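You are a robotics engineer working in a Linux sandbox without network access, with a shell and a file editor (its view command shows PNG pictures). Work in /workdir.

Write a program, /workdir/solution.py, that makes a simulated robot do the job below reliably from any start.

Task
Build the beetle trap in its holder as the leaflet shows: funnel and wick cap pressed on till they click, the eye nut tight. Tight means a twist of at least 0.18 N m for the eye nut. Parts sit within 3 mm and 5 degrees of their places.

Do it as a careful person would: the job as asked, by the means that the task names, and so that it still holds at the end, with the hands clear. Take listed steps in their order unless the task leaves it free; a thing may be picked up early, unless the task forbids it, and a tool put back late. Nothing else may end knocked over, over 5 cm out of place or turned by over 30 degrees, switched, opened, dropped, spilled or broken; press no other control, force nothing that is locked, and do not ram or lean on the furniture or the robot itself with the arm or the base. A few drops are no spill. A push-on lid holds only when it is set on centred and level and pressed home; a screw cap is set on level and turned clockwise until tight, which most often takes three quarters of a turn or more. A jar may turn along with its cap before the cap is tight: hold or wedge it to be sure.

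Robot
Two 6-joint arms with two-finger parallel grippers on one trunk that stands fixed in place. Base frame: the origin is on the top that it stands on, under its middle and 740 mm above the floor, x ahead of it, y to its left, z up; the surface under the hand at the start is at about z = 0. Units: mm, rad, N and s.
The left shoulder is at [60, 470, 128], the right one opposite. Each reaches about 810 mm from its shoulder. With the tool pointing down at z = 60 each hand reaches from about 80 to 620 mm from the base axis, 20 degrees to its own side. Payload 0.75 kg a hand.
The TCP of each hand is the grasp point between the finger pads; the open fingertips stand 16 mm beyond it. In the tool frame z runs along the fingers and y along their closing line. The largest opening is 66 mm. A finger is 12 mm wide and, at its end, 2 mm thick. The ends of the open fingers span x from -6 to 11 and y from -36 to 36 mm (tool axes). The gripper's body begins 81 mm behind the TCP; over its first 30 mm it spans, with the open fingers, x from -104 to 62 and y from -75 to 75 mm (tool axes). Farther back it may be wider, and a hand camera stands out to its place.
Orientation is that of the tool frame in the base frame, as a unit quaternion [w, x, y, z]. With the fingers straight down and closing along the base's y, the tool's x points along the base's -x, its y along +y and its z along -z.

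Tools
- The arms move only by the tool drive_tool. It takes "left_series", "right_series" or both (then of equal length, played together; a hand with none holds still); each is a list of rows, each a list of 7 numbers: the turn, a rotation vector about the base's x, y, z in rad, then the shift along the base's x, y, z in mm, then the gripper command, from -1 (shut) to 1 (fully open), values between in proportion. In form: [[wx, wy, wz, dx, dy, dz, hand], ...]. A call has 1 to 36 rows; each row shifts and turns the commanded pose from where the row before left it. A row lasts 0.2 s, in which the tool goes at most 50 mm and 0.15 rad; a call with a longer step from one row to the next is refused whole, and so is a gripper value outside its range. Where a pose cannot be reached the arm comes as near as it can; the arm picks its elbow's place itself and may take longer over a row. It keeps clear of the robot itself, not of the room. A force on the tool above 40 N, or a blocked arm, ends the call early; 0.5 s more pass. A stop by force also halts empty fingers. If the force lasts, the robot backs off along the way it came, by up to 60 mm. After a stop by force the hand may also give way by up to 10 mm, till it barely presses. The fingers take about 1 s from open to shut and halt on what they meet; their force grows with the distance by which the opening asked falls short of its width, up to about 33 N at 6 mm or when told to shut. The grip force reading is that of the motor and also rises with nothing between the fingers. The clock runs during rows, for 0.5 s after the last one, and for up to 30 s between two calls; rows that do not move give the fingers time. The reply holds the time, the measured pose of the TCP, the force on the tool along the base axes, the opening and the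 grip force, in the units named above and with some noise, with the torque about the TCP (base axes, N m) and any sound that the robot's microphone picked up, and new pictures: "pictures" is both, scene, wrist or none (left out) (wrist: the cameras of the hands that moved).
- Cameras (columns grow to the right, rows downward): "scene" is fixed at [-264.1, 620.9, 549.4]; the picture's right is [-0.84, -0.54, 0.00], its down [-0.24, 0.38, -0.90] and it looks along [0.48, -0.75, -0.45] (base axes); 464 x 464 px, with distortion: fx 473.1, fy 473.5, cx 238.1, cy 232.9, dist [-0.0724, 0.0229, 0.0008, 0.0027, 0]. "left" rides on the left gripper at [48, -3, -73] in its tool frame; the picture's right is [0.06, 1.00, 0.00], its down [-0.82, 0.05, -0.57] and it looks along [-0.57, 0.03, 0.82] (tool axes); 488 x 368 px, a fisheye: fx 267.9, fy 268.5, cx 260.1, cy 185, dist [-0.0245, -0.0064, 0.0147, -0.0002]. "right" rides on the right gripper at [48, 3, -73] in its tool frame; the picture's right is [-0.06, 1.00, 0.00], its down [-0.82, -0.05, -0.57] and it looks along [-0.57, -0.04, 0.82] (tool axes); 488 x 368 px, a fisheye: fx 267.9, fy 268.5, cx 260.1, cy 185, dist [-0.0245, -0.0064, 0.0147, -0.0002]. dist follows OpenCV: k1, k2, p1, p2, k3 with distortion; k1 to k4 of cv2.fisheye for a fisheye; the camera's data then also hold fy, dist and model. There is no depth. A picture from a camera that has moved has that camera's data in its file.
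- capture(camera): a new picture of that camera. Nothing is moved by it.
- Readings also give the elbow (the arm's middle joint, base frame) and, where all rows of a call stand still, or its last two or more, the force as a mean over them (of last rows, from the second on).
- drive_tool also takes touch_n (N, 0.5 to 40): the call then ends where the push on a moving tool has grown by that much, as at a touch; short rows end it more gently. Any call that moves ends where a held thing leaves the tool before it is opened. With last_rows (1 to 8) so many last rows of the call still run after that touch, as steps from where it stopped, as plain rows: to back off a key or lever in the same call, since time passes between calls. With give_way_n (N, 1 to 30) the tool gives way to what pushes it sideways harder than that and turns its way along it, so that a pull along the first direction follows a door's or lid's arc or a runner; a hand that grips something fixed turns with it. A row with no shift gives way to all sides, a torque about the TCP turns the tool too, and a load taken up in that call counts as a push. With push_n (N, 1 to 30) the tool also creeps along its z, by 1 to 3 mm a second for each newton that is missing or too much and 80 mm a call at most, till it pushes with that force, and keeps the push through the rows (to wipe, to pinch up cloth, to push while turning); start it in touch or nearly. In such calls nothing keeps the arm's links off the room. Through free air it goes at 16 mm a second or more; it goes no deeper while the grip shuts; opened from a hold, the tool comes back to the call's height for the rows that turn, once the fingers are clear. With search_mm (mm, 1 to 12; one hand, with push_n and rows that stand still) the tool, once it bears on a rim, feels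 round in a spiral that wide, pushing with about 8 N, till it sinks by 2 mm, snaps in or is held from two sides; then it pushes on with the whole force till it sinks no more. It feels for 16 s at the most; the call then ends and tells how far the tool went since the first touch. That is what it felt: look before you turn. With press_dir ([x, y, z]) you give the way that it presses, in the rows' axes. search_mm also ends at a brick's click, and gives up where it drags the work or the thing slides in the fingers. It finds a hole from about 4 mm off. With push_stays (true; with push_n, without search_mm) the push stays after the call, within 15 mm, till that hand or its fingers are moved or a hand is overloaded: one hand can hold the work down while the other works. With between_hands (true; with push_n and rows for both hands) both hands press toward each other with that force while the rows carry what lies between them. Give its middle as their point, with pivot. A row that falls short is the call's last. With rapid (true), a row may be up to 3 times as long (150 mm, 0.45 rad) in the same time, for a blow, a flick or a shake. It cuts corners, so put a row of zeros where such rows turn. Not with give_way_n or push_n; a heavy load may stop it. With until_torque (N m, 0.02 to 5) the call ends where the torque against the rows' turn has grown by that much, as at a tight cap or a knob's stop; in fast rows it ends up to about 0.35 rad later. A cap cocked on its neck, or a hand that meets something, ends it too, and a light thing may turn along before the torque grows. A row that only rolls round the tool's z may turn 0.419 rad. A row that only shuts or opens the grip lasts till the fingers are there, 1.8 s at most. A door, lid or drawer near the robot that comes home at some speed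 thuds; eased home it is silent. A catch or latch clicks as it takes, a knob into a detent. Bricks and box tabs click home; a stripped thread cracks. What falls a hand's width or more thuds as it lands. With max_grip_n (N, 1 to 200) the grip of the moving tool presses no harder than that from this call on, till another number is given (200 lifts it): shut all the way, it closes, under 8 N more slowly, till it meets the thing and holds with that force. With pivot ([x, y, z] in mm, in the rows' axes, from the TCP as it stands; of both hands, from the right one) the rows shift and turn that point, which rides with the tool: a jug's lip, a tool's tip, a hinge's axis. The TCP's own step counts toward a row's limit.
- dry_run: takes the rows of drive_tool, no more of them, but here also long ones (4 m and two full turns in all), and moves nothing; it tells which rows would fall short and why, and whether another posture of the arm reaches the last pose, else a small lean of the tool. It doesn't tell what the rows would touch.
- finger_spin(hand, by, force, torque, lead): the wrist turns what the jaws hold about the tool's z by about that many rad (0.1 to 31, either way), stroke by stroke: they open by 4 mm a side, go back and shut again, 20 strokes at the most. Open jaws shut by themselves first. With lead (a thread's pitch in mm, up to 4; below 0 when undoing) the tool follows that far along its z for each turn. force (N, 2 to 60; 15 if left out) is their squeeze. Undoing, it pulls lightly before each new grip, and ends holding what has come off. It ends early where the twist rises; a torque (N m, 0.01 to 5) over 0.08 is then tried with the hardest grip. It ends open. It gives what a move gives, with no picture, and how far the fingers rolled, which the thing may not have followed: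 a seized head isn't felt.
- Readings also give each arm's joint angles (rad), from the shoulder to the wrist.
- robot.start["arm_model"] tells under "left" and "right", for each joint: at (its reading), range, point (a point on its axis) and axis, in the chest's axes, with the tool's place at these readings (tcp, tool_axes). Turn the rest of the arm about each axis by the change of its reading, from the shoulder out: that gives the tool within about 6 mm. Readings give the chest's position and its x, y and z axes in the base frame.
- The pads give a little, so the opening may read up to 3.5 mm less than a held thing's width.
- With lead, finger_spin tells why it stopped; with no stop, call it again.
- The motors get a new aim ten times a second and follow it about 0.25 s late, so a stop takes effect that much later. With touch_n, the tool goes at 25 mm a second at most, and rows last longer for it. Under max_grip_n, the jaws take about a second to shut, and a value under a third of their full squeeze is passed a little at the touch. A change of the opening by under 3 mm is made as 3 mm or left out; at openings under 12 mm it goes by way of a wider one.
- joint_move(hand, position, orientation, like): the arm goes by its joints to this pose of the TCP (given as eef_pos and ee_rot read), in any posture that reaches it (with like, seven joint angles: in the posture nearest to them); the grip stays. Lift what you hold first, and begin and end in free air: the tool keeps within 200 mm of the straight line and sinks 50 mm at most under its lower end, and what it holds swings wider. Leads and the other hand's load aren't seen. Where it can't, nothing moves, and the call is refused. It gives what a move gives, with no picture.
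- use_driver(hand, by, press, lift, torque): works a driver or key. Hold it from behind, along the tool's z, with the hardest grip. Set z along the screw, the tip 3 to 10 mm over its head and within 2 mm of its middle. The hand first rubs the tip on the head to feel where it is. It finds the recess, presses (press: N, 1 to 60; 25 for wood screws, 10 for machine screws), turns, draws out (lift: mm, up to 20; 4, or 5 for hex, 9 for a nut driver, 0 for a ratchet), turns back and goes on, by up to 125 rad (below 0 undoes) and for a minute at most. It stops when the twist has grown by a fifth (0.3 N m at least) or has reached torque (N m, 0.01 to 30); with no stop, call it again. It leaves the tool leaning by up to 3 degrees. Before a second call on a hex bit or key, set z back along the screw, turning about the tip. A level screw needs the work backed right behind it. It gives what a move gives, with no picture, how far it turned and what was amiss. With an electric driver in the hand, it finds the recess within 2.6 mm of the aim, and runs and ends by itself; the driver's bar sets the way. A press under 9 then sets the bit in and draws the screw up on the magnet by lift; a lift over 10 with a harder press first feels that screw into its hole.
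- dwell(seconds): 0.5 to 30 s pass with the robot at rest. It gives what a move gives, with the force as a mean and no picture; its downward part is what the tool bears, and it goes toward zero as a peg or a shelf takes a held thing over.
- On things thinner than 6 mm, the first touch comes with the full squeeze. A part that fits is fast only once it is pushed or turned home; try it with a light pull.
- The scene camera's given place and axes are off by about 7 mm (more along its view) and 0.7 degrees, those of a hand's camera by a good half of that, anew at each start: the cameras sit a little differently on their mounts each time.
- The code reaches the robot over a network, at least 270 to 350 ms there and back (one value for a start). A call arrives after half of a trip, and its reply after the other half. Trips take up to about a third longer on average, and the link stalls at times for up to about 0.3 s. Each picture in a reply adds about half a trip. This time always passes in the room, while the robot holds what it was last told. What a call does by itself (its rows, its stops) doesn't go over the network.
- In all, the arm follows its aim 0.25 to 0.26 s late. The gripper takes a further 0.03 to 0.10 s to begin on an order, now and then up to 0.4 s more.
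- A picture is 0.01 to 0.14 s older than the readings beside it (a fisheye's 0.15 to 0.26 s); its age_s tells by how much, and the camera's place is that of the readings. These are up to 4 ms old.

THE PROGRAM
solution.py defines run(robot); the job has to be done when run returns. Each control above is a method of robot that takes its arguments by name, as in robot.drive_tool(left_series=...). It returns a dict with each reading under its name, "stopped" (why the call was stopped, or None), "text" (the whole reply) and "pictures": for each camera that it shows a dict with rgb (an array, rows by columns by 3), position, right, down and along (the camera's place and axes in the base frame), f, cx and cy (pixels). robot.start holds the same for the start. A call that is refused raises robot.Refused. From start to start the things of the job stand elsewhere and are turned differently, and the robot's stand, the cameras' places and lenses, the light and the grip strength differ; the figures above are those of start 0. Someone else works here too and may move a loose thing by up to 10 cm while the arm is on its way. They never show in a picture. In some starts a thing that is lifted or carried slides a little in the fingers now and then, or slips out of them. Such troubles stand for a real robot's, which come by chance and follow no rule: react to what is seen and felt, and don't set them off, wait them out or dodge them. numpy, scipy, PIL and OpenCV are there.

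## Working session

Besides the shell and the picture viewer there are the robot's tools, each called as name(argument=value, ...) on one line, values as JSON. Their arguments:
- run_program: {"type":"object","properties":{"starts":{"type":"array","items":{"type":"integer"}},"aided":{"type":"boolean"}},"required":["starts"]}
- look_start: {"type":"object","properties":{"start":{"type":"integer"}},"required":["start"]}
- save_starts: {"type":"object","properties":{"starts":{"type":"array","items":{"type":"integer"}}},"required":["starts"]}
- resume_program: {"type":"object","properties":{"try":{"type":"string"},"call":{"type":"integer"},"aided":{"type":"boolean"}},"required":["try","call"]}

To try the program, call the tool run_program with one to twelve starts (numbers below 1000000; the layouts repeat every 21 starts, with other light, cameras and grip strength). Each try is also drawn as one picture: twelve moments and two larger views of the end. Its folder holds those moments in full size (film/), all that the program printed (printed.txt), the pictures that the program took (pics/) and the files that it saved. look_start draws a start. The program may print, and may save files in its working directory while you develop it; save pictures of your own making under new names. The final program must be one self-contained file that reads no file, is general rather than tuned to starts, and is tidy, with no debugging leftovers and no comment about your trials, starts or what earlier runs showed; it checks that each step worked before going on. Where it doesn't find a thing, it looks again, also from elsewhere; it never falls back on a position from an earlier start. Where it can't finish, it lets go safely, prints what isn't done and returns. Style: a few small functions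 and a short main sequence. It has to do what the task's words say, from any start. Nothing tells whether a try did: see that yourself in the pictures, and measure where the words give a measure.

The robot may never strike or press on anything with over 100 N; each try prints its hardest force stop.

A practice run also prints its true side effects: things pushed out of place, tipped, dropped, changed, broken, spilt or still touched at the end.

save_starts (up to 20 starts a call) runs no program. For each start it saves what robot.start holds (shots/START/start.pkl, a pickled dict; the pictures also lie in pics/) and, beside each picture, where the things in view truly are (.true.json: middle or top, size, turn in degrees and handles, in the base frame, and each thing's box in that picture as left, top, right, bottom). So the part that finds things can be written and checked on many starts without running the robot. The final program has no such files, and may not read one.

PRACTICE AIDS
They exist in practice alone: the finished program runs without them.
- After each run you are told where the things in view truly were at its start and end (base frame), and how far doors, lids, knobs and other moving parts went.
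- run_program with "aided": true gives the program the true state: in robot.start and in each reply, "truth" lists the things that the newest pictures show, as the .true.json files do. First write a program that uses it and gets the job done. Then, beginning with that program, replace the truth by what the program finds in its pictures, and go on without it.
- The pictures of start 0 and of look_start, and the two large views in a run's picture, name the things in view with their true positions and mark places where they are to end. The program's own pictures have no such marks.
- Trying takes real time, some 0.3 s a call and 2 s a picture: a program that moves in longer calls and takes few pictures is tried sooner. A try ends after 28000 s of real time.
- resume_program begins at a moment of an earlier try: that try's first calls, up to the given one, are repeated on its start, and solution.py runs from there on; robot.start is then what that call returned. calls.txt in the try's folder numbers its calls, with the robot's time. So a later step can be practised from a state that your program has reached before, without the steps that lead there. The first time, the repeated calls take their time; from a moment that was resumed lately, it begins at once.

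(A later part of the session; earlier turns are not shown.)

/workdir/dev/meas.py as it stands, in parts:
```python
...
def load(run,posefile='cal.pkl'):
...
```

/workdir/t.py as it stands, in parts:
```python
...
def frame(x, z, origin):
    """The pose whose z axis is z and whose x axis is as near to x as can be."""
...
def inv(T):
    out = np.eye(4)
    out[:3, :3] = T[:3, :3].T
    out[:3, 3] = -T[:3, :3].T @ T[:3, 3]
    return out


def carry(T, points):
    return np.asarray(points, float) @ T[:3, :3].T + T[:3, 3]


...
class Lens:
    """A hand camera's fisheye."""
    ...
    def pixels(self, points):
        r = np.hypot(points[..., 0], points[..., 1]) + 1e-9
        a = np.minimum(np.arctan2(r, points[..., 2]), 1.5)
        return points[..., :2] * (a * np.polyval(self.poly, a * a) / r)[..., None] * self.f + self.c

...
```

View /workdir/m.png

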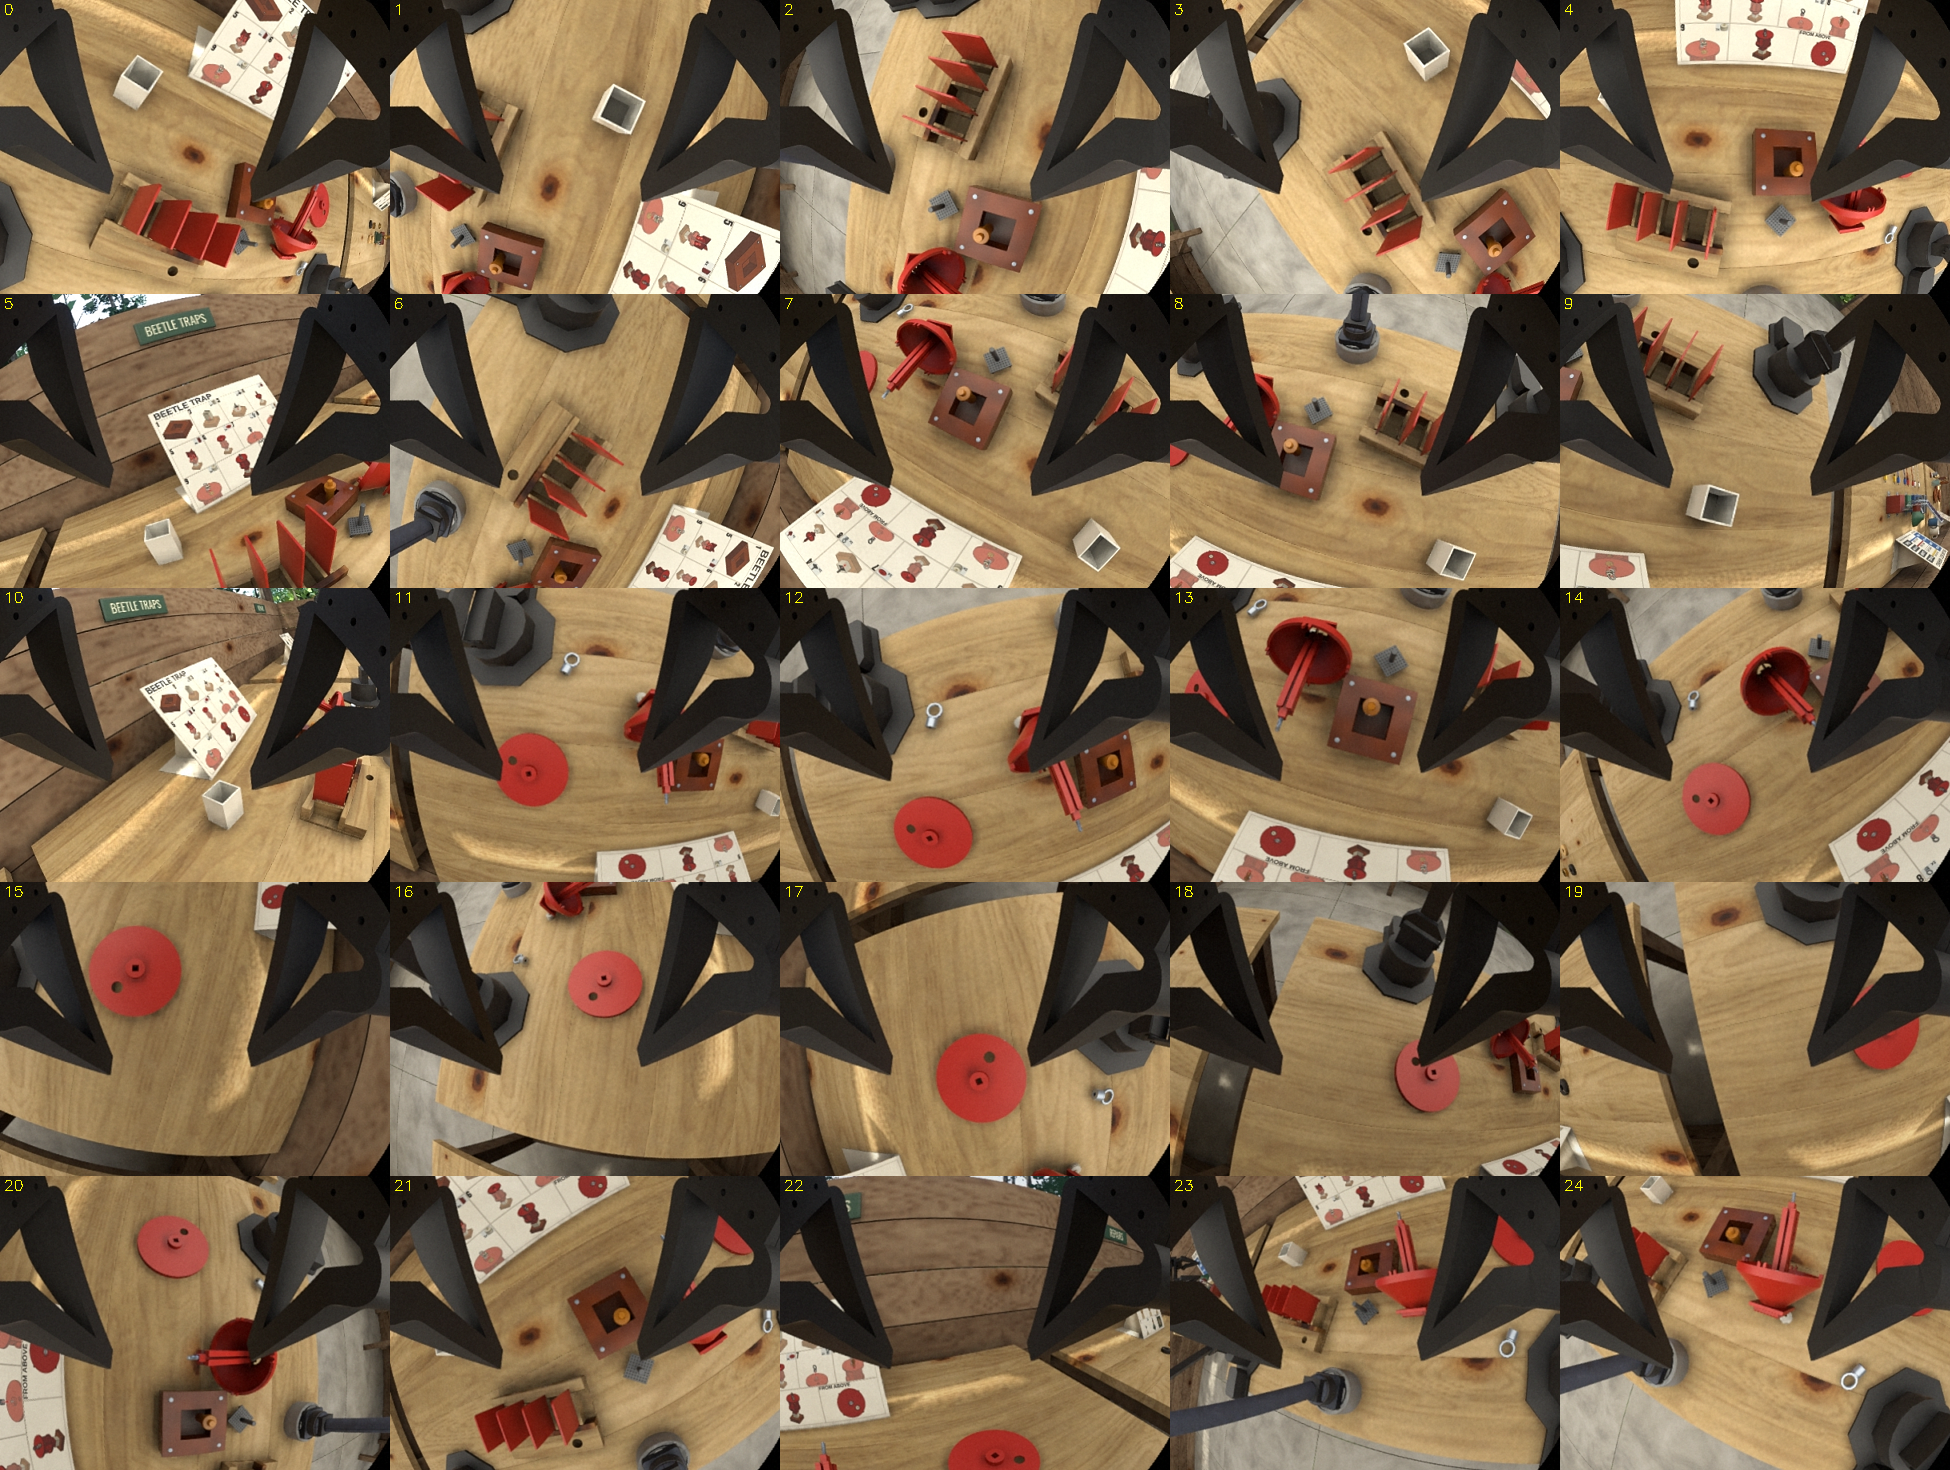

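run_program(starts=[1,2,3,4,5,6,7,8,9,11,12,13], aided=true)

```text
start 1: the program ran to its end; ended at 102 s after 53 calls; force stops 0; side effects: none; picture: runs/013_start1/film.png
truly, at the start (base frame, mm): catch jar middle [341.0, 88.0, 38.0], turned 120.0 degrees; drain strainer middle [244.0, 20.0, 29.0], turned 43.0 degrees; trap fin middle [192.0, 272.0, 70.0], turned 17.0 degrees; trap fin middle [205.0, 228.0, 70.0], turned 17.0 degrees; trap fin middle [218.0, 185.0, 70.0], turned 17.0 degrees; trap fin middle [231.0, 142.0, 70.0], turned 17.0 degrees; trap roof middle [359.0, -546.0, 12.0], turned -149.0 degrees; lure vial middle [89.0, -76.0, 30.0], turned -81.0 degrees; trap funnel middle [248.0, -216.0, 77.0], turned 24.0 degrees; eye nut middle [-32.0, -315.0, 8.0], turned -123.0 degrees; wick cap middle [231.0, -385.0, 10.0], turned 23.0 degrees; trap leaflet middle [482.0, -185.0, 133.0], turned -85.0 degrees; fin rack middle [189.0, 200.0, 22.0], turned -73.0 degrees
truly, at the end (base frame, mm): catch jar middle [341.0, 88.0, 38.0], turned 120.0 degrees; drain strainer middle [244.0, 20.0, 29.0], turned 43.0 degrees; trap fin middle [192.0, 272.0, 70.0], turned 17.0 degrees; trap fin middle [205.0, 228.0, 70.0], turned 17.0 degrees; trap fin middle [218.0, 185.0, 70.0], turned 17.0 degrees; trap fin middle [231.0, 142.0, 70.0], turned 17.0 degrees; trap roof middle [359.0, -546.0, 12.0], turned -149.0 degrees; lure vial middle [89.0, -76.0, 30.0], turned -81.0 degrees; trap funnel middle [248.0, -216.0, 77.0], turned 24.0 degrees; eye nut middle [-32.0, -315.0, 8.0], turned -123.0 degrees; wick cap middle [231.0, -385.0, 10.0], turned 23.0 degrees; fin rack middle [189.0, 200.0, 22.0], turned -73.0 degrees; trap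 leaflet middle [482.0, -185.0, 133.0], turned -85.0 degrees

start 2: the program ran to its end; ended at 104 s after 53 calls; force stops 0; side effects: none; picture: runs/013_start2/film.png
truly, at the start (base frame, mm): catch jar middle [174.0, -129.0, 38.0], turned 69.0 degrees; drain strainer middle [359.0, 244.0, 29.0], turned -9.0 degrees; trap fin middle [331.0, 122.0, 70.0], turned 2.0 degrees; trap fin middle [332.0, 77.0, 70.0], turned 2.0 degrees; trap fin middle [334.0, 32.0, 70.0], turned 2.0 degrees; trap fin middle [335.0, -13.0, 70.0], turned 2.0 degrees; trap roof middle [304.0, -524.0, 12.0], turned -41.0 degrees; lure vial middle [105.0, -19.0, 30.0], turned -98.0 degrees; trap funnel middle [290.0, -310.0, 99.0], turned -90.0 degrees; eye nut middle [467.0, -287.0, 8.0], turned 43.0 degrees; wick cap middle [163.0, -321.0, 10.0], turned 110.0 degrees
truly, at the end (base frame, mm): catch jar middle [174.0, -129.0, 38.0], turned 69.0 degrees; drain strainer middle [359.0, 244.0, 29.0], turned -9.0 degrees; trap fin middle [331.0, 122.0, 70.0], turned 2.0 degrees; trap fin middle [332.0, 77.0, 70.0], turned 2.0 degrees; trap fin middle [334.0, 32.0, 70.0], turned 2.0 degrees; trap fin middle [335.0, -13.0, 70.0], turned 2.0 degrees; trap roof middle [304.0, -524.0, 12.0], turned -41.0 degrees; lure vial middle [105.0, -19.0, 30.0], turned -98.0 degrees; trap funnel middle [290.0, -310.0, 99.0], turned -90.0 degrees; eye nut middle [467.0, -287.0, 8.0], turned 43.0 degrees; wick cap middle [163.0, -321.0, 10.0], turned 110.0 degrees; fin rack middle [309.0, 54.0, 22.0], turned -88.0 degrees

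start 3: the program ran to its end; ended at 105 s after 53 calls; force stops 0; side effects: none; picture: runs/013_start3/film.png
truly, at the start (base frame, mm): catch jar middle [138.0, 282.0, 38.0], turned 58.0 degrees; drain strainer middle [403.0, 235.0, 29.0], turned 92.0 degrees; trap fin middle [308.0, 230.0, 70.0], turned -3.0 degrees; trap fin middle [306.0, 185.0, 70.0], turned -3.0 degrees; trap fin middle [304.0, 140.0, 70.0], turned -3.0 degrees; trap fin middle [302.0, 95.0, 70.0], turned -3.0 degrees; trap roof middle [288.0, -394.0, 12.0], turned 100.0 degrees; lure vial middle [372.0, 0.0, 30.0], turned -58.0 degrees; trap funnel middle [152.0, -46.0, 77.0], turned 151.0 degrees; eye nut middle [408.0, -200.0, 8.0], turned 133.0 degrees; wick cap middle [152.0, -349.0, 10.0], turned 2.0 degrees; fin rack middle [281.0, 163.0, 22.0], turned -93.0 degrees; trap leaflet middle [576.0, 77.0, 133.0], turned -91.0 degrees
truly, at the end (base frame, mm): catch jar middle [138.0, 282.0, 38.0], turned 58.0 degrees; drain strainer middle [403.0, 235.0, 29.0], turned 92.0 degrees; trap fin middle [308.0, 230.0, 70.0], turned -3.0 degrees; trap fin middle [306.0, 185.0, 70.0], turned -3.0 degrees; trap fin middle [304.0, 140.0, 70.0], turned -3.0 degrees; trap fin middle [302.0, 95.0, 70.0], turned -3.0 degrees; trap roof middle [288.0, -394.0, 12.0], turned 100.0 degrees; lure vial middle [372.0, 0.0, 30.0], turned -58.0 degrees; trap funnel middle [152.0, -46.0, 77.0], turned 151.0 degrees; eye nut middle [408.0, -200.0, 8.0], turned 133.0 degrees; wick cap middle [152.0, -349.0, 10.0], turned 2.0 degrees; fin rack middle [281.0, 163.0, 22.0], turned -93.0 degrees

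start 4: the program ran to its end; ended at 102 s after 53 calls; force stops 0; side effects: none; picture: runs/013_start4/film.png
truly, at the start (base frame, mm): catch jar middle [150.0, -61.0, 38.0], turned -49.0 degrees; drain strainer middle [391.0, -234.0, 29.0], turned 94.0 degrees; trap fin middle [307.0, 172.0, 70.0], turned -26.0 degrees; trap fin middle [287.0, 132.0, 70.0], turned -26.0 degrees; trap fin middle [267.0, 92.0, 70.0], turned -26.0 degrees; trap fin middle [247.0, 51.0, 70.0], turned -26.0 degrees; trap roof middle [357.0, -613.0, 12.0], turned 30.0 degrees; lure vial middle [409.0, 54.0, 30.0], turned -53.0 degrees; trap funnel middle [16.0, -216.0, 77.0], turned 156.0 degrees; eye nut middle [332.0, -328.0, 8.0], turned 72.0 degrees; wick cap middle [409.0, -359.0, 10.0], turned 132.0 degrees; trap leaflet middle [589.0, -196.0, 133.0], turned -100.0 degrees; fin rack middle [256.0, 122.0, 22.0], turned -116.0 degrees
truly, at the end (base frame, mm): catch jar middle [150.0, -61.0, 38.0], turned -49.0 degrees; drain strainer middle [391.0, -234.0, 29.0], turned 94.0 degrees; trap fin middle [307.0, 172.0, 70.0], turned -26.0 degrees; trap fin middle [287.0, 132.0, 70.0], turned -26.0 degrees; trap fin middle [267.0, 92.0, 70.0], turned -26.0 degrees; trap fin middle [247.0, 51.0, 70.0], turned -26.0 degrees; trap roof middle [357.0, -613.0, 12.0], turned 30.0 degrees; lure vial middle [409.0, 54.0, 30.0], turned -53.0 degrees; trap funnel middle [16.0, -216.0, 77.0], turned 156.0 degrees; eye nut middle [332.0, -328.0, 8.0], turned 72.0 degrees

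start 5: the program ran to its end; ended at 102 s after 53 calls; force stops 0; side effects: none; picture: runs/013_start5/film.png
truly, at the start (base frame, mm): catch jar middle [108.0, -156.0, 38.0], turned -155.0 degrees; drain strainer middle [103.0, -69.0, 29.0], turned -78.0 degrees; trap fin middle [327.0, 184.0, 70.0], turned -12.0 degrees; trap fin middle [317.0, 140.0, 70.0], turned -12.0 degrees; trap fin middle [308.0, 96.0, 70.0], turned -12.0 degrees; trap fin middle [298.0, 52.0, 70.0], turned -12.0 degrees; trap roof middle [322.0, -400.0, 12.0], turned 81.0 degrees; lure vial middle [166.0, 108.0, 30.0], turned -24.0 degrees; trap funnel middle [403.0, -207.0, 77.0], turned -74.0 degrees; eye nut middle [145.0, -239.0, 8.0], turned -17.0 degrees; wick cap middle [234.0, -599.0, 10.0], turned -23.0 degrees; fin rack middle [289.0, 123.0, 22.0], turned -102.0 degrees; trap leaflet middle [635.0, -143.0, 133.0], turned -100.0 degrees
truly, at the end (base frame, mm): catch jar middle [108.0, -156.0, 38.0], turned -155.0 degrees; drain strainer middle [103.0, -69.0, 29.0], turned -78.0 degrees; trap fin middle [327.0, 184.0, 70.0], turned -12.0 degrees; trap fin middle [317.0, 140.0, 70.0], turned -12.0 degrees; trap fin middle [308.0, 96.0, 70.0], turned -12.0 degrees; trap fin middle [298.0, 52.0, 70.0], turned -12.0 degrees; trap roof middle [322.0, -400.0, 12.0], turned 81.0 degrees; lure vial middle [166.0, 108.0, 30.0], turned -24.0 degrees; trap funnel middle [403.0, -207.0, 77.0], turned -74.0 degrees; eye nut middle [145.0, -239.0, 8.0], turned -17.0 degrees; wick cap middle [234.0, -599.0, 10.0], turned -23.0 degrees

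start 6: the program ran to its end; ended at 100 s after 53 calls; force stops 0; side effects: none; picture: runs/013_start6/film.png
truly, at the start (base frame, mm): catch jar middle [166.0, -38.0, 38.0], turned 152.0 degrees; drain strainer middle [437.0, -287.0, 29.0], turned 54.0 degrees; trap fin middle [337.0, 169.0, 70.0], turned 23.0 degrees; trap fin middle [355.0, 127.0, 70.0], turned 23.0 degrees; trap fin middle [372.0, 86.0, 70.0], turned 23.0 degrees; trap fin middle [390.0, 44.0, 70.0], turned 23.0 degrees; trap roof middle [367.0, -545.0, 12.0], turned -119.0 degrees; lure vial middle [453.0, -177.0, 30.0], turned -136.0 degrees; trap funnel middle [169.0, -208.0, 77.0], turned 144.0 degrees; eye nut middle [170.0, -326.0, 8.0], turned -142.0 degrees; wick cap middle [193.0, -566.0, 10.0], turned 110.0 degrees; fin rack middle [341.0, 97.0, 22.0], turned -67.0 degrees; trap leaflet middle [617.0, -174.0, 133.0], turned -95.0 degrees
truly, at the end (base frame, mm): catch jar middle [166.0, -38.0, 38.0], turned 152.0 degrees; drain strainer middle [437.0, -287.0, 29.0], turned 54.0 degrees; trap fin middle [337.0, 169.0, 70.0], turned 23.0 degrees; trap fin middle [355.0, 127.0, 70.0], turned 23.0 degrees; trap fin middle [372.0, 86.0, 70.0], turned 23.0 degrees; trap fin middle [390.0, 44.0, 70.0], turned 23.0 degrees; trap roof middle [367.0, -545.0, 12.0], turned -119.0 degrees; lure vial middle [453.0, -177.0, 30.0], turned -136.0 degrees; trap funnel middle [169.0, -208.0, 77.0], turned 144.0 degrees; eye nut middle [170.0, -326.0, 8.0], turned -142.0 degrees; wick cap middle [193.0, -566.0, 10.0], turned 110.0 degrees

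start 7: the program ran to its end; ended at 100 s after 53 calls; force stops 0; side effects: none; picture: runs/013_start7/film.png
truly, at the start (base frame, mm): catch jar middle [405.0, 216.0, 38.0], turned -41.0 degrees; drain strainer middle [354.0, -200.0, 29.0], turned -22.0 degrees; trap fin middle [183.0, 207.0, 70.0], turned -11.0 degrees; trap fin middle [174.0, 162.0, 70.0], turned -11.0 degrees; trap fin middle [165.0, 118.0, 70.0], turned -11.0 degrees; trap fin middle [156.0, 74.0, 70.0], turned -11.0 degrees; trap roof middle [362.0, -457.0, 12.0], turned 93.0 degrees; lure vial middle [288.0, 104.0, 30.0], turned 103.0 degrees; trap funnel middle [230.0, -209.0, 77.0], turned 7.0 degrees; eye nut middle [369.0, -71.0, 8.0], turned 172.0 degrees; wick cap middle [185.0, -103.0, 10.0], turned 69.0 degrees; fin rack middle [146.0, 145.0, 22.0], turned -101.0 degrees; trap leaflet middle [601.0, -154.0, 133.0], turned -86.0 degrees
truly, at the end (base frame, mm): catch jar middle [405.0, 216.0, 38.0], turned -41.0 degrees; drain strainer middle [354.0, -200.0, 29.0], turned -22.0 degrees; trap fin middle [183.0, 207.0, 70.0], turned -11.0 degrees; trap fin middle [174.0, 162.0, 70.0], turned -11.0 degrees; trap fin middle [165.0, 118.0, 70.0], turned -11.0 degrees; trap fin middle [156.0, 74.0, 70.0], turned -11.0 degrees; trap roof middle [362.0, -457.0, 12.0], turned 93.0 degrees; lure vial middle [288.0, 104.0, 30.0], turned 103.0 degrees; trap funnel middle [230.0, -209.0, 77.0], turned 7.0 degrees; eye nut middle [369.0, -71.0, 8.0], turned 172.0 degrees; wick cap middle [185.0, -103.0, 10.0], turned 69.0 degrees

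start 8: the program ran to its end; ended at 103 s after 53 calls; force stops 0; side effects: none; picture: runs/013_start8/film.png
truly, at the start (base frame, mm): catch jar middle [423.0, -52.0, 38.0], turned 56.0 degrees; drain strainer middle [410.0, 158.0, 29.0], turned -168.0 degrees; trap fin middle [241.0, 198.0, 70.0], turned 15.0 degrees; trap fin middle [252.0, 154.0, 70.0], turned 15.0 degrees; trap fin middle [264.0, 110.0, 70.0], turned 15.0 degrees; trap fin middle [275.0, 67.0, 70.0], turned 15.0 degrees; trap roof middle [340.0, -486.0, 12.0], turned -162.0 degrees; lure vial middle [156.0, -83.0, 30.0], turned -160.0 degrees; trap funnel middle [197.0, -283.0, 77.0], turned -76.0 degrees; eye nut middle [51.0, -299.0, 8.0], turned 80.0 degrees; wick cap middle [181.0, -400.0, 10.0], turned 101.0 degrees; fin rack middle [235.0, 126.0, 22.0], turned -75.0 degrees; trap leaflet middle [609.0, -192.0, 133.0], turned -100.0 degrees
truly, at the end (base frame, mm): catch jar middle [423.0, -52.0, 38.0], turned 56.0 degrees; drain strainer middle [410.0, 158.0, 29.0], turned -168.0 degrees; trap fin middle [241.0, 198.0, 70.0], turned 15.0 degrees; trap fin middle [252.0, 154.0, 70.0], turned 15.0 degrees; trap fin middle [264.0, 110.0, 70.0], turned 15.0 degrees; trap fin middle [275.0, 67.0, 70.0], turned 15.0 degrees; trap roof middle [340.0, -486.0, 12.0], turned -162.0 degrees; lure vial middle [156.0, -83.0, 30.0], turned -160.0 degrees; trap funnel middle [197.0, -283.0, 77.0], turned -76.0 degrees; eye nut middle [51.0, -299.0, 8.0], turned 80.0 degrees

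start 9: the program ran to its end; ended at 103 s after 53 calls; force stops 0; side effects: none; picture: runs/013_start9/film.png
truly, at the start (base frame, mm): catch jar middle [190.0, -19.0, 38.0], turned -56.0 degrees; drain strainer middle [429.0, -190.0, 29.0], turned -130.0 degrees; trap fin middle [432.0, 126.0, 70.0], turned -34.0 degrees; trap fin middle [408.0, 89.0, 70.0], turned -34.0 degrees; trap fin middle [383.0, 51.0, 70.0], turned -34.0 degrees; trap fin middle [358.0, 14.0, 70.0], turned -34.0 degrees; trap roof middle [261.0, -488.0, 12.0], turned 71.0 degrees; lure vial middle [144.0, 227.0, 30.0], turned 122.0 degrees; trap funnel middle [106.0, -222.0, 77.0], turned 3.0 degrees; eye nut middle [268.0, -320.0, 8.0], turned 0.0 degrees; wick cap middle [234.0, -237.0, 10.0], turned 151.0 degrees; trap leaflet middle [639.0, -139.0, 133.0], turned -78.0 degrees
truly, at the end (base frame, mm): catch jar middle [190.0, -19.0, 38.0], turned -56.0 degrees; drain strainer middle [429.0, -190.0, 29.0], turned -130.0 degrees; trap fin middle [432.0, 126.0, 70.0], turned -34.0 degrees; trap fin middle [408.0, 89.0, 70.0], turned -34.0 degrees; trap fin middle [383.0, 51.0, 70.0], turned -34.0 degrees; trap fin middle [358.0, 14.0, 70.0], turned -34.0 degrees; trap roof middle [261.0, -488.0, 12.0], turned 71.0 degrees; lure vial middle [144.0, 227.0, 30.0], turned 122.0 degrees; trap funnel middle [106.0, -222.0, 77.0], turned 3.0 degrees; eye nut middle [268.0, -320.0, 8.0], turned 0.0 degrees; wick cap middle [234.0, -237.0, 10.0], turned 151.0 degrees

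start 11: the program ran to its end; ended at 102 s after 53 calls; force stops 0; side effects: none; picture: runs/013_start11/film.png
truly, at the start (base frame, mm): catch jar middle [320.0, -213.0, 38.0], turned -121.0 degrees; drain strainer middle [333.0, -43.0, 29.0], turned 116.0 degrees; trap fin middle [71.0, 257.0, 70.0], turned 19.0 degrees; trap fin middle [86.0, 214.0, 70.0], turned 19.0 degrees; trap fin middle [100.0, 172.0, 70.0], turned 19.0 degrees; trap fin middle [115.0, 129.0, 70.0], turned 19.0 degrees; trap roof middle [403.0, -478.0, 12.0], turned 161.0 degrees; lure vial middle [173.0, 24.0, 30.0], turned -137.0 degrees; trap funnel middle [87.0, -159.0, 99.0], turned -88.0 degrees; eye nut middle [112.0, -311.0, 8.0], turned -111.0 degrees; wick cap middle [151.0, -608.0, 10.0], turned 42.0 degrees; trap leaflet middle [495.0, -28.0, 133.0], turned -90.0 degrees
truly, at the end (base frame, mm): catch jar middle [320.0, -213.0, 38.0], turned -121.0 degrees; drain strainer middle [333.0, -43.0, 29.0], turned 116.0 degrees; trap fin middle [71.0, 257.0, 70.0], turned 19.0 degrees; trap fin middle [86.0, 214.0, 70.0], turned 19.0 degrees; trap fin middle [100.0, 172.0, 70.0], turned 19.0 degrees; trap fin middle [115.0, 129.0, 70.0], turned 19.0 degrees; trap roof middle [403.0, -478.0, 12.0], turned 161.0 degrees; lure vial middle [173.0, 24.0, 30.0], turned -137.0 degrees; trap funnel middle [87.0, -159.0, 99.0], turned -88.0 degrees; eye nut middle [112.0, -311.0, 8.0], turned -111.0 degrees; wick cap middle [151.0, -608.0, 10.0], turned 42.0 degrees

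start 12: the program ran to its end; ended at 103 s after 53 calls; force stops 0; side effects: none; picture: runs/013_start12/film.png
truly, at the start (base frame, mm): catch jar middle [171.0, -14.0, 38.0], turned -132.0 degrees; drain strainer middle [358.0, -42.0, 29.0], turned -78.0 degrees; trap fin middle [292.0, 236.0, 70.0], turned 1.0 degrees; trap fin middle [293.0, 191.0, 70.0], turned 1.0 degrees; trap fin middle [294.0, 146.0, 70.0], turned 1.0 degrees; trap fin middle [295.0, 101.0, 70.0], turned 1.0 degrees; trap roof middle [257.0, -511.0, 12.0], turned -175.0 degrees; lure vial middle [162.0, 126.0, 30.0], turned 93.0 degrees; trap funnel middle [317.0, -256.0, 77.0], turned -29.0 degrees; eye nut middle [91.0, -50.0, 8.0], turned 2.0 degrees; wick cap middle [104.0, -354.0, 10.0], turned 86.0 degrees; fin rack middle [270.0, 168.0, 22.0], turned -89.0 degrees; trap leaflet middle [514.0, -193.0, 133.0], turned -90.0 degrees
truly, at the end (base frame, mm): catch jar middle [171.0, -14.0, 38.0], turned -132.0 degrees; drain strainer middle [358.0, -42.0, 29.0], turned -78.0 degrees; trap fin middle [292.0, 236.0, 70.0], turned 1.0 degrees; trap fin middle [293.0, 191.0, 70.0], turned 1.0 degrees; trap fin middle [294.0, 146.0, 70.0], turned 1.0 degrees; trap fin middle [295.0, 101.0, 70.0], turned 1.0 degrees; trap roof middle [257.0, -511.0, 12.0], turned -175.0 degrees; lure vial middle [162.0, 126.0, 30.0], turned 93.0 degrees; trap funnel middle [317.0, -256.0, 77.0], turned -29.0 degrees; eye nut middle [91.0, -50.0, 8.0], turned 2.0 degrees; wick cap middle [104.0, -354.0, 10.0], turned 86.0 degrees; fin rack middle [270.0, 168.0, 22.0], turned -89.0 degrees

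start 13: the program ran to its end; ended at 103 s after 53 calls; force stops 0; side effects: none; picture: runs/013_start13/film.png
truly, at the start (base frame, mm): catch jar middle [216.0, -6.0, 38.0], turned -110.0 degrees; drain strainer middle [172.0, 75.0, 29.0], turned -157.0 degrees; trap fin middle [398.0, 208.0, 70.0], turned 20.0 degrees; trap fin middle [413.0, 166.0, 70.0], turned 20.0 degrees; trap fin middle [428.0, 124.0, 70.0], turned 20.0 degrees; trap fin middle [443.0, 81.0, 70.0], turned 20.0 degrees; trap roof middle [360.0, -620.0, 12.0], turned -17.0 degrees; lure vial middle [294.0, -34.0, 30.0], turned -57.0 degrees; trap funnel middle [69.0, -239.0, 77.0], turned 126.0 degrees; eye nut middle [223.0, -490.0, 8.0], turned -5.0 degrees; wick cap middle [313.0, -397.0, 10.0], turned 97.0 degrees; fin rack middle [398.0, 137.0, 22.0], turned -70.0 degrees; trap leaflet middle [616.0, -219.0, 133.0], turned -104.0 degrees
truly, at the end (base frame, mm): catch jar middle [216.0, -6.0, 38.0], turned -110.0 degrees; drain strainer middle [172.0, 75.0, 29.0], turned -157.0 degrees; trap fin middle [398.0, 208.0, 70.0], turned 20.0 degrees; trap fin middle [413.0, 166.0, 70.0], turned 20.0 degrees; trap fin middle [428.0, 124.0, 70.0], turned 20.0 degrees; trap fin middle [443.0, 81.0, 70.0], turned 20.0 degrees; trap roof middle [360.0, -620.0, 12.0], turned -17.0 degrees; lure vial middle [294.0, -34.0, 30.0], turned -57.0 degrees; trap funnel middle [69.0, -239.0, 77.0], turned 126.0 degrees; eye nut middle [223.0, -490.0, 8.0], turned -5.0 degrees; wick cap middle [313.0, -397.0, 10.0], turned 97.0 degrees
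```

run_program(starts=[14,15,16,17,18,19,20], aided=true)

```text
start 14: the program ran to its end; ended at 103 s after 53 calls; force stops 0; side effects: none; picture: runs/014_start14/film.png
truly, at the start (base frame, mm): catch jar middle [170.0, -232.0, 38.0], turned 29.0 degrees; drain strainer middle [117.0, 182.0, 29.0], turned -24.0 degrees; trap fin middle [319.0, 197.0, 70.0], turned 1.0 degrees; trap fin middle [320.0, 152.0, 70.0], turned 1.0 degrees; trap fin middle [321.0, 107.0, 70.0], turned 1.0 degrees; trap fin middle [322.0, 62.0, 70.0], turned 1.0 degrees; trap roof middle [253.0, -531.0, 12.0], turned -13.0 degrees; lure vial middle [461.0, -30.0, 30.0], turned 15.0 degrees; trap funnel middle [414.0, -166.0, 77.0], turned 69.0 degrees; eye nut middle [243.0, -337.0, 8.0], turned 94.0 degrees; wick cap middle [388.0, -347.0, 10.0], turned 70.0 degrees; fin rack middle [297.0, 129.0, 22.0], turned -89.0 degrees
truly, at the end (base frame, mm): catch jar middle [170.0, -232.0, 38.0], turned 29.0 degrees; drain strainer middle [117.0, 182.0, 29.0], turned -24.0 degrees; trap fin middle [319.0, 197.0, 70.0], turned 1.0 degrees; trap fin middle [320.0, 152.0, 70.0], turned 1.0 degrees; trap fin middle [321.0, 107.0, 70.0], turned 1.0 degrees; trap fin middle [322.0, 62.0, 70.0], turned 1.0 degrees; trap roof middle [253.0, -531.0, 12.0], turned -13.0 degrees; lure vial middle [461.0, -30.0, 30.0], turned 15.0 degrees; trap funnel middle [414.0, -166.0, 77.0], turned 69.0 degrees; wick cap middle [388.0, -347.0, 10.0], turned 70.0 degrees; fin rack middle [297.0, 129.0, 22.0], turned -89.0 degrees

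start 15: the program ran to its end; ended at 106 s after 53 calls; force stops 0; side effects: none; picture: runs/014_start15/film.png
truly, at the start (base frame, mm): catch jar middle [76.0, -230.0, 38.0], turned 14.0 degrees; drain strainer middle [125.0, -136.0, 29.0], turned -12.0 degrees; trap fin middle [308.0, 211.0, 70.0], turned 31.0 degrees; trap fin middle [331.0, 172.0, 70.0], turned 31.0 degrees; trap fin middle [354.0, 133.0, 70.0], turned 31.0 degrees; trap fin middle [377.0, 94.0, 70.0], turned 31.0 degrees; trap roof middle [486.0, -571.0, 12.0], turned -100.0 degrees; lure vial middle [159.0, 52.0, 30.0], turned -122.0 degrees; trap funnel middle [309.0, -358.0, 77.0], turned 167.0 degrees; eye nut middle [239.0, -221.0, 8.0], turned -128.0 degrees; wick cap middle [354.0, -579.0, 10.0], turned 126.0 degrees; fin rack middle [322.0, 140.0, 22.0], turned -59.0 degrees
truly, at the end (base frame, mm): catch jar middle [76.0, -230.0, 38.0], turned 14.0 degrees; drain strainer middle [125.0, -136.0, 29.0], turned -12.0 degrees; trap fin middle [308.0, 211.0, 70.0], turned 31.0 degrees; trap fin middle [331.0, 172.0, 70.0], turned 31.0 degrees; trap fin middle [354.0, 133.0, 70.0], turned 31.0 degrees; trap fin middle [377.0, 94.0, 70.0], turned 31.0 degrees; trap roof middle [486.0, -571.0, 12.0], turned -100.0 degrees; lure vial middle [159.0, 52.0, 30.0], turned -122.0 degrees; trap funnel middle [309.0, -358.0, 77.0], turned 167.0 degrees; eye nut middle [239.0, -221.0, 8.0], turned -128.0 degrees; wick cap middle [354.0, -579.0, 10.0], turned 126.0 degrees; fin rack middle [322.0, 140.0, 22.0], turned -59.0 degrees

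start 16: the program ran to its end; ended at 101 s after 53 calls; force stops 0; side effects: none; picture: runs/014_start16/film.png
truly, at the start (base frame, mm): catch jar middle [96.0, -20.0, 38.0], turned -38.0 degrees; drain strainer middle [428.0, -90.0, 29.0], turned 108.0 degrees; trap fin middle [425.0, 180.0, 70.0], turned -34.0 degrees; trap fin middle [400.0, 143.0, 70.0], turned -34.0 degrees; trap fin middle [375.0, 106.0, 70.0], turned -34.0 degrees; trap fin middle [349.0, 68.0, 70.0], turned -34.0 degrees; trap roof middle [389.0, -526.0, 12.0], turned 11.0 degrees; lure vial middle [143.0, 181.0, 30.0], turned -149.0 degrees; trap funnel middle [207.0, -259.0, 77.0], turned -165.0 degrees; wick cap middle [360.0, -227.0, 10.0], turned 141.0 degrees; trap leaflet middle [633.0, -110.0, 133.0], turned -82.0 degrees; fin rack middle [368.0, 138.0, 22.0], turned -124.0 degrees
truly, at the end (base frame, mm): catch jar middle [96.0, -20.0, 38.0], turned -38.0 degrees; drain strainer middle [428.0, -90.0, 29.0], turned 108.0 degrees; trap fin middle [425.0, 180.0, 70.0], turned -34.0 degrees; trap fin middle [400.0, 143.0, 70.0], turned -34.0 degrees; trap fin middle [375.0, 106.0, 70.0], turned -34.0 degrees; trap fin middle [349.0, 68.0, 70.0], turned -34.0 degrees; trap roof middle [389.0, -526.0, 12.0], turned 11.0 degrees; lure vial middle [143.0, 181.0, 30.0], turned -149.0 degrees; trap funnel middle [207.0, -259.0, 77.0], turned -165.0 degrees; eye nut middle [187.0, -379.0, 8.0], turned 167.0 degrees; fin rack middle [368.0, 138.0, 22.0], turned -124.0 degrees

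start 17: the program ran to its end; ended at 101 s after 53 calls; force stops 0; side effects: none; picture: runs/014_start17/film.png
truly, at the start (base frame, mm): catch jar middle [131.0, -114.0, 38.0], turned -74.0 degrees; drain strainer middle [374.0, 109.0, 29.0], turned 65.0 degrees; trap fin middle [249.0, 233.0, 70.0], turned -28.0 degrees; trap fin middle [228.0, 193.0, 70.0], turned -28.0 degrees; trap fin middle [206.0, 154.0, 70.0], turned -28.0 degrees; trap fin middle [185.0, 114.0, 70.0], turned -28.0 degrees; trap roof middle [321.0, -498.0, 12.0], turned -100.0 degrees; lure vial middle [425.0, 276.0, 30.0], turned -51.0 degrees; trap funnel middle [410.0, -268.0, 77.0], turned -88.0 degrees; eye nut middle [134.0, -343.0, 8.0], turned -140.0 degrees; wick cap middle [176.0, -191.0, 10.0], turned -75.0 degrees; fin rack middle [196.0, 185.0, 22.0], turned -118.0 degrees; trap leaflet middle [651.0, -163.0, 133.0], turned -102.0 degrees
truly, at the end (base frame, mm): catch jar middle [131.0, -114.0, 38.0], turned -74.0 degrees; drain strainer middle [374.0, 109.0, 29.0], turned 65.0 degrees; trap fin middle [249.0, 233.0, 70.0], turned -28.0 degrees; trap fin middle [228.0, 193.0, 70.0], turned -28.0 degrees; trap fin middle [206.0, 154.0, 70.0], turned -28.0 degrees; trap fin middle [185.0, 114.0, 70.0], turned -28.0 degrees; trap roof middle [321.0, -498.0, 12.0], turned -100.0 degrees; lure vial middle [425.0, 276.0, 30.0], turned -51.0 degrees; trap funnel middle [410.0, -268.0, 77.0], turned -88.0 degrees; eye nut middle [134.0, -343.0, 8.0], turned -140.0 degrees; wick cap middle [176.0, -191.0, 10.0], turned -75.0 degrees; fin rack middle [196.0, 185.0, 22.0], turned -118.0 degrees

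start 18: the program ran to its end; ended at 101 s after 53 calls; force stops 0; side effects: none; picture: runs/014_start18/film.png
truly, at the start (base frame, mm): catch jar middle [126.0, 5.0, 38.0], turned 122.0 degrees; drain strainer middle [205.0, -320.0, 29.0], turned 94.0 degrees; trap fin middle [351.0, 167.0, 70.0], turned -14.0 degrees; trap fin middle [340.0, 124.0, 70.0], turned -14.0 degrees; trap fin middle [329.0, 80.0, 70.0], turned -14.0 degrees; trap fin middle [318.0, 36.0, 70.0], turned -14.0 degrees; trap roof middle [441.0, -538.0, 12.0], turned -144.0 degrees; lure vial middle [355.0, -116.0, 30.0], turned -28.0 degrees; trap funnel middle [325.0, -361.0, 77.0], turned -100.0 degrees; eye nut middle [189.0, -390.0, 8.0], turned 139.0 degrees; wick cap middle [-1.0, -329.0, 10.0], turned -48.0 degrees; trap leaflet middle [565.0, -63.0, 133.0], turned -91.0 degrees; fin rack middle [312.0, 107.0, 22.0], turned -104.0 degrees
truly, at the end (base frame, mm): catch jar middle [126.0, 5.0, 38.0], turned 122.0 degrees; drain strainer middle [205.0, -320.0, 29.0], turned 94.0 degrees; trap fin middle [351.0, 167.0, 70.0], turned -14.0 degrees; trap fin middle [340.0, 124.0, 70.0], turned -14.0 degrees; trap fin middle [329.0, 80.0, 70.0], turned -14.0 degrees; trap fin middle [318.0, 36.0, 70.0], turned -14.0 degrees; trap roof middle [441.0, -538.0, 12.0], turned -144.0 degrees; lure vial middle [355.0, -116.0, 30.0], turned -28.0 degrees; trap funnel middle [325.0, -361.0, 77.0], turned -100.0 degrees; eye nut middle [189.0, -390.0, 8.0], turned 139.0 degrees; wick cap middle [-1.0, -329.0, 10.0], turned -48.0 degrees

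start 19: the program ran to its end; ended at 100 s after 53 calls; force stops 0; side effects: none; picture: runs/014_start19/film.png
truly, at the start (base frame, mm): catch jar middle [253.0, -18.0, 38.0], turned 4.0 degrees; drain strainer middle [391.0, 33.0, 29.0], turned -150.0 degrees; trap fin middle [253.0, 242.0, 70.0], turned 3.0 degrees; trap fin middle [256.0, 197.0, 70.0], turned 3.0 degrees; trap fin middle [258.0, 152.0, 70.0], turned 3.0 degrees; trap fin middle [261.0, 107.0, 70.0], turned 3.0 degrees; trap roof middle [331.0, -549.0, 12.0], turned -67.0 degrees; lure vial middle [83.0, -215.0, 30.0], turned -2.0 degrees; trap funnel middle [284.0, -268.0, 77.0], turned -179.0 degrees; eye nut middle [176.0, -273.0, 8.0], turned -57.0 degrees; wick cap middle [232.0, -392.0, 10.0], turned 7.0 degrees; fin rack middle [233.0, 174.0, 22.0], turned -87.0 degrees
truly, at the end (base frame, mm): catch jar middle [253.0, -18.0, 38.0], turned 4.0 degrees; drain strainer middle [391.0, 33.0, 29.0], turned -150.0 degrees; trap fin middle [253.0, 242.0, 70.0], turned 3.0 degrees; trap fin middle [256.0, 197.0, 70.0], turned 3.0 degrees; trap fin middle [258.0, 152.0, 70.0], turned 3.0 degrees; trap fin middle [261.0, 107.0, 70.0], turned 3.0 degrees; trap roof middle [331.0, -549.0, 12.0], turned -67.0 degrees; lure vial middle [83.0, -215.0, 30.0], turned -2.0 degrees; trap funnel middle [284.0, -268.0, 77.0], turned -179.0 degrees; eye nut middle [176.0, -273.0, 8.0], turned -57.0 degrees; fin rack middle [233.0, 174.0, 22.0], turned -87.0 degrees

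start 20: the program ran to its end; ended at 106 s after 53 calls; force stops 0; side effects: none; picture: runs/014_start20/film.png
truly, at the start (base frame, mm): catch jar middle [163.0, -26.0, 38.0], turned 90.0 degrees; drain strainer middle [428.0, 33.0, 29.0], turned -60.0 degrees; trap fin middle [292.0, 240.0, 70.0], turned -1.0 degrees; trap fin middle [291.0, 195.0, 70.0], turned -1.0 degrees; trap fin middle [291.0, 150.0, 70.0], turned -1.0 degrees; trap fin middle [290.0, 105.0, 70.0], turned -1.0 degrees; trap roof middle [264.0, -531.0, 12.0], turned 97.0 degrees; lure vial middle [242.0, -3.0, 30.0], turned -130.0 degrees; trap funnel middle [190.0, -265.0, 77.0], turned -176.0 degrees; eye nut middle [169.0, -108.0, 8.0], turned -135.0 degrees; wick cap middle [387.0, -242.0, 10.0], turned -143.0 degrees; fin rack middle [267.0, 173.0, 22.0], turned -91.0 degrees; trap leaflet middle [608.0, -162.0, 133.0], turned -94.0 degrees
truly, at the end (base frame, mm): catch jar middle [163.0, -26.0, 38.0], turned 90.0 degrees; drain strainer middle [428.0, 33.0, 29.0], turned -60.0 degrees; trap fin middle [292.0, 240.0, 70.0], turned -1.0 degrees; trap fin middle [291.0, 195.0, 70.0], turned -1.0 degrees; trap fin middle [291.0, 150.0, 70.0], turned -1.0 degrees; trap fin middle [290.0, 105.0, 70.0], turned -1.0 degrees; trap roof middle [264.0, -531.0, 12.0], turned 97.0 degrees; lure vial middle [242.0, -3.0, 30.0], turned -130.0 degrees; trap funnel middle [190.0, -265.0, 77.0], turned -176.0 degrees; eye nut middle [169.0, -108.0, 8.0], turned -135.0 degrees; wick cap middle [387.0, -242.0, 10.0], turned -143.0 degrees; fin rack middle [267.0, 173.0, 22.0], turned -91.0 degrees
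```

```bash
cd /workdir && mkdir -p data && for s in $(seq 0 20); do d=$(ls -d runs/01[234]_start$s); ln -sfn ../$d data/s$s; done; python3 - <<'E'
import pickle,sys
for f in('00_head','10_geometry','30_kinematics'):exec(open(f'/workdir/src/{f}.py').read())
np.set_printoptions(precision=2,suppress=True,linewidth=170)
gx,gy=np.meshgrid(np.arange(0,450,10),np.arange(-680,640,10));G=np.c_[gx.ravel(),gy.ravel(),gx.ravel()*0]
Ms=[]
for s in range(21):
    L=pickle.load(open(f'data/s{s}/log.pkl','rb'));o=''
    for side in('left','right'):
        P=[l['reply']['pictures'][side] for l in L if l['side']==side]
        ims=np.array([p['rgb'].max(2) for p in P]);med=np.percentile(ims,70,axis=0);mask=med<90
        if s<12:Ms.append(cv2.resize(np.clip(med*1.5,0,255).astype(np.uint8),None,fx=.5,fy=.5))
        st=[]
        for p in P:
            C=frame(p['right'],p['along'],p['position']);uv=Lens(p).pixels(carry(inv(C),G)).astype(int);ok=(uv>20).all(1)&(uv<[468,348]).all(1);uv=uv[ok];uv=uv[~mask[uv[:,1],uv[:,0]]]
            c=np.log(p['rgb'][uv[:,1],uv[:,0]]+1.);st.append(np.median(np.c_[c[:,0]-c[:,1],c[:,2]-c[:,1],c[:,1]],0))
        o+=f' {side} {np.median(st,0)} sd {np.std(st,0)}'
    print(s,o)
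cv2.imwrite('m.png',np.vstack([np.hstack(Ms[i:i+6]) for i in range(0,24,6)]))
E
```

```text
0  left [ 0.13 -0.3   5.1 ] sd [0.02 0.01 0.14] right [ 0.15 -0.32  4.88] sd [0.01 0.01 0.11]
1  left [ 0.21 -0.34  4.96] sd [0.01 0.01 0.1 ] right [ 0.19 -0.33  4.92] sd [0.01 0.01 0.12]
2  left [ 0.23 -0.4   4.81] sd [0.01 0.01 0.08] right [ 0.23 -0.41  4.92] sd [0.01 0.01 0.09]
3  left [ 0.22 -0.41  4.76] sd [0.02 0.01 0.08] right [ 0.14 -0.33  4.9 ] sd [0.01 0.01 0.08]
4  left [ 0.18 -0.33  4.9 ] sd [0.02 0.01 0.08] right [ 0.19 -0.31  5.08] sd [0.01 0.01 0.1 ]
5  left [ 0.19 -0.35  5.02] sd [0.01 0.01 0.09] right [ 0.18 -0.34  4.88] sd [0.01 0.01 0.05]
6  left [ 0.16 -0.3   4.98] sd [0.01 0.01 0.04] right [ 0.16 -0.28  4.97] sd [0.   0.01 0.06]
7  left [ 0.25 -0.41  4.8 ] sd [0.01 0.01 0.08] right [ 0.22 -0.37  4.77] sd [0.01 0.01 0.08]
8  left [ 0.19 -0.39  5.09] sd [0.01 0.02 0.09] right [ 0.15 -0.32  4.96] sd [0.01 0.02 0.09]
9  left [ 0.14 -0.36  5.35] sd [0.02 0.01 0.05] right [ 0.18 -0.4   5.08] sd [0.   0.01 0.05]
10  left [ 0.2  -0.38  4.94] sd [0.01 0.01 0.06] right [ 0.21 -0.39  4.82] sd [0.01 0.01 0.08]
11  left [ 0.17 -0.35  4.83] sd [0.   0.01 0.06] right [ 0.15 -0.34  4.82] sd [0.   0.01 0.05]
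12  left [ 0.17 -0.32  4.98] sd [0.01 0.01 0.06] right [ 0.19 -0.33  4.96] sd [0.   0.01 0.08]
13  left [ 0.22 -0.38  5.12] sd [0.04 0.02 0.22] right [ 0.21 -0.36  4.93] sd [0.02 0.02 0.2 ]
14  left [ 0.21 -0.37  5.18] sd [0.01 0.01 0.05] right [ 0.2  -0.38  5.04] sd [0.   0.01 0.06]
15  left [ 0.21 -0.37  4.96] sd [0.01 0.01 0.11] right [ 0.22 -0.36  4.95] sd [0.03 0.02 0.14]
16  left [ 0.19 -0.35  5.08] sd [0.01 0.01 0.07] right [ 0.2  -0.35  5.11] sd [0.   0.01 0.05]
17  left [ 0.19 -0.37  4.89] sd [0.01 0.01 0.03] right [ 0.21 -0.36  4.94] sd [0.01 0.01 0.06]
18  left [ 0.24 -0.45  4.93] sd [0.01 0.01 0.07] right [ 0.23 -0.44  4.86] sd [0.01 0.01 0.05]
19  left [ 0.21 -0.36  5.05] sd [0.01 0.01 0.04] right [ 0.22 -0.38  5.01] sd [0.   0.01 0.08]
20  left [ 0.16 -0.27  5.  ] sd [0.01 0.01 0.07] right [ 0.16 -0.28  4.98] sd [0.   0.01 0.06]
```

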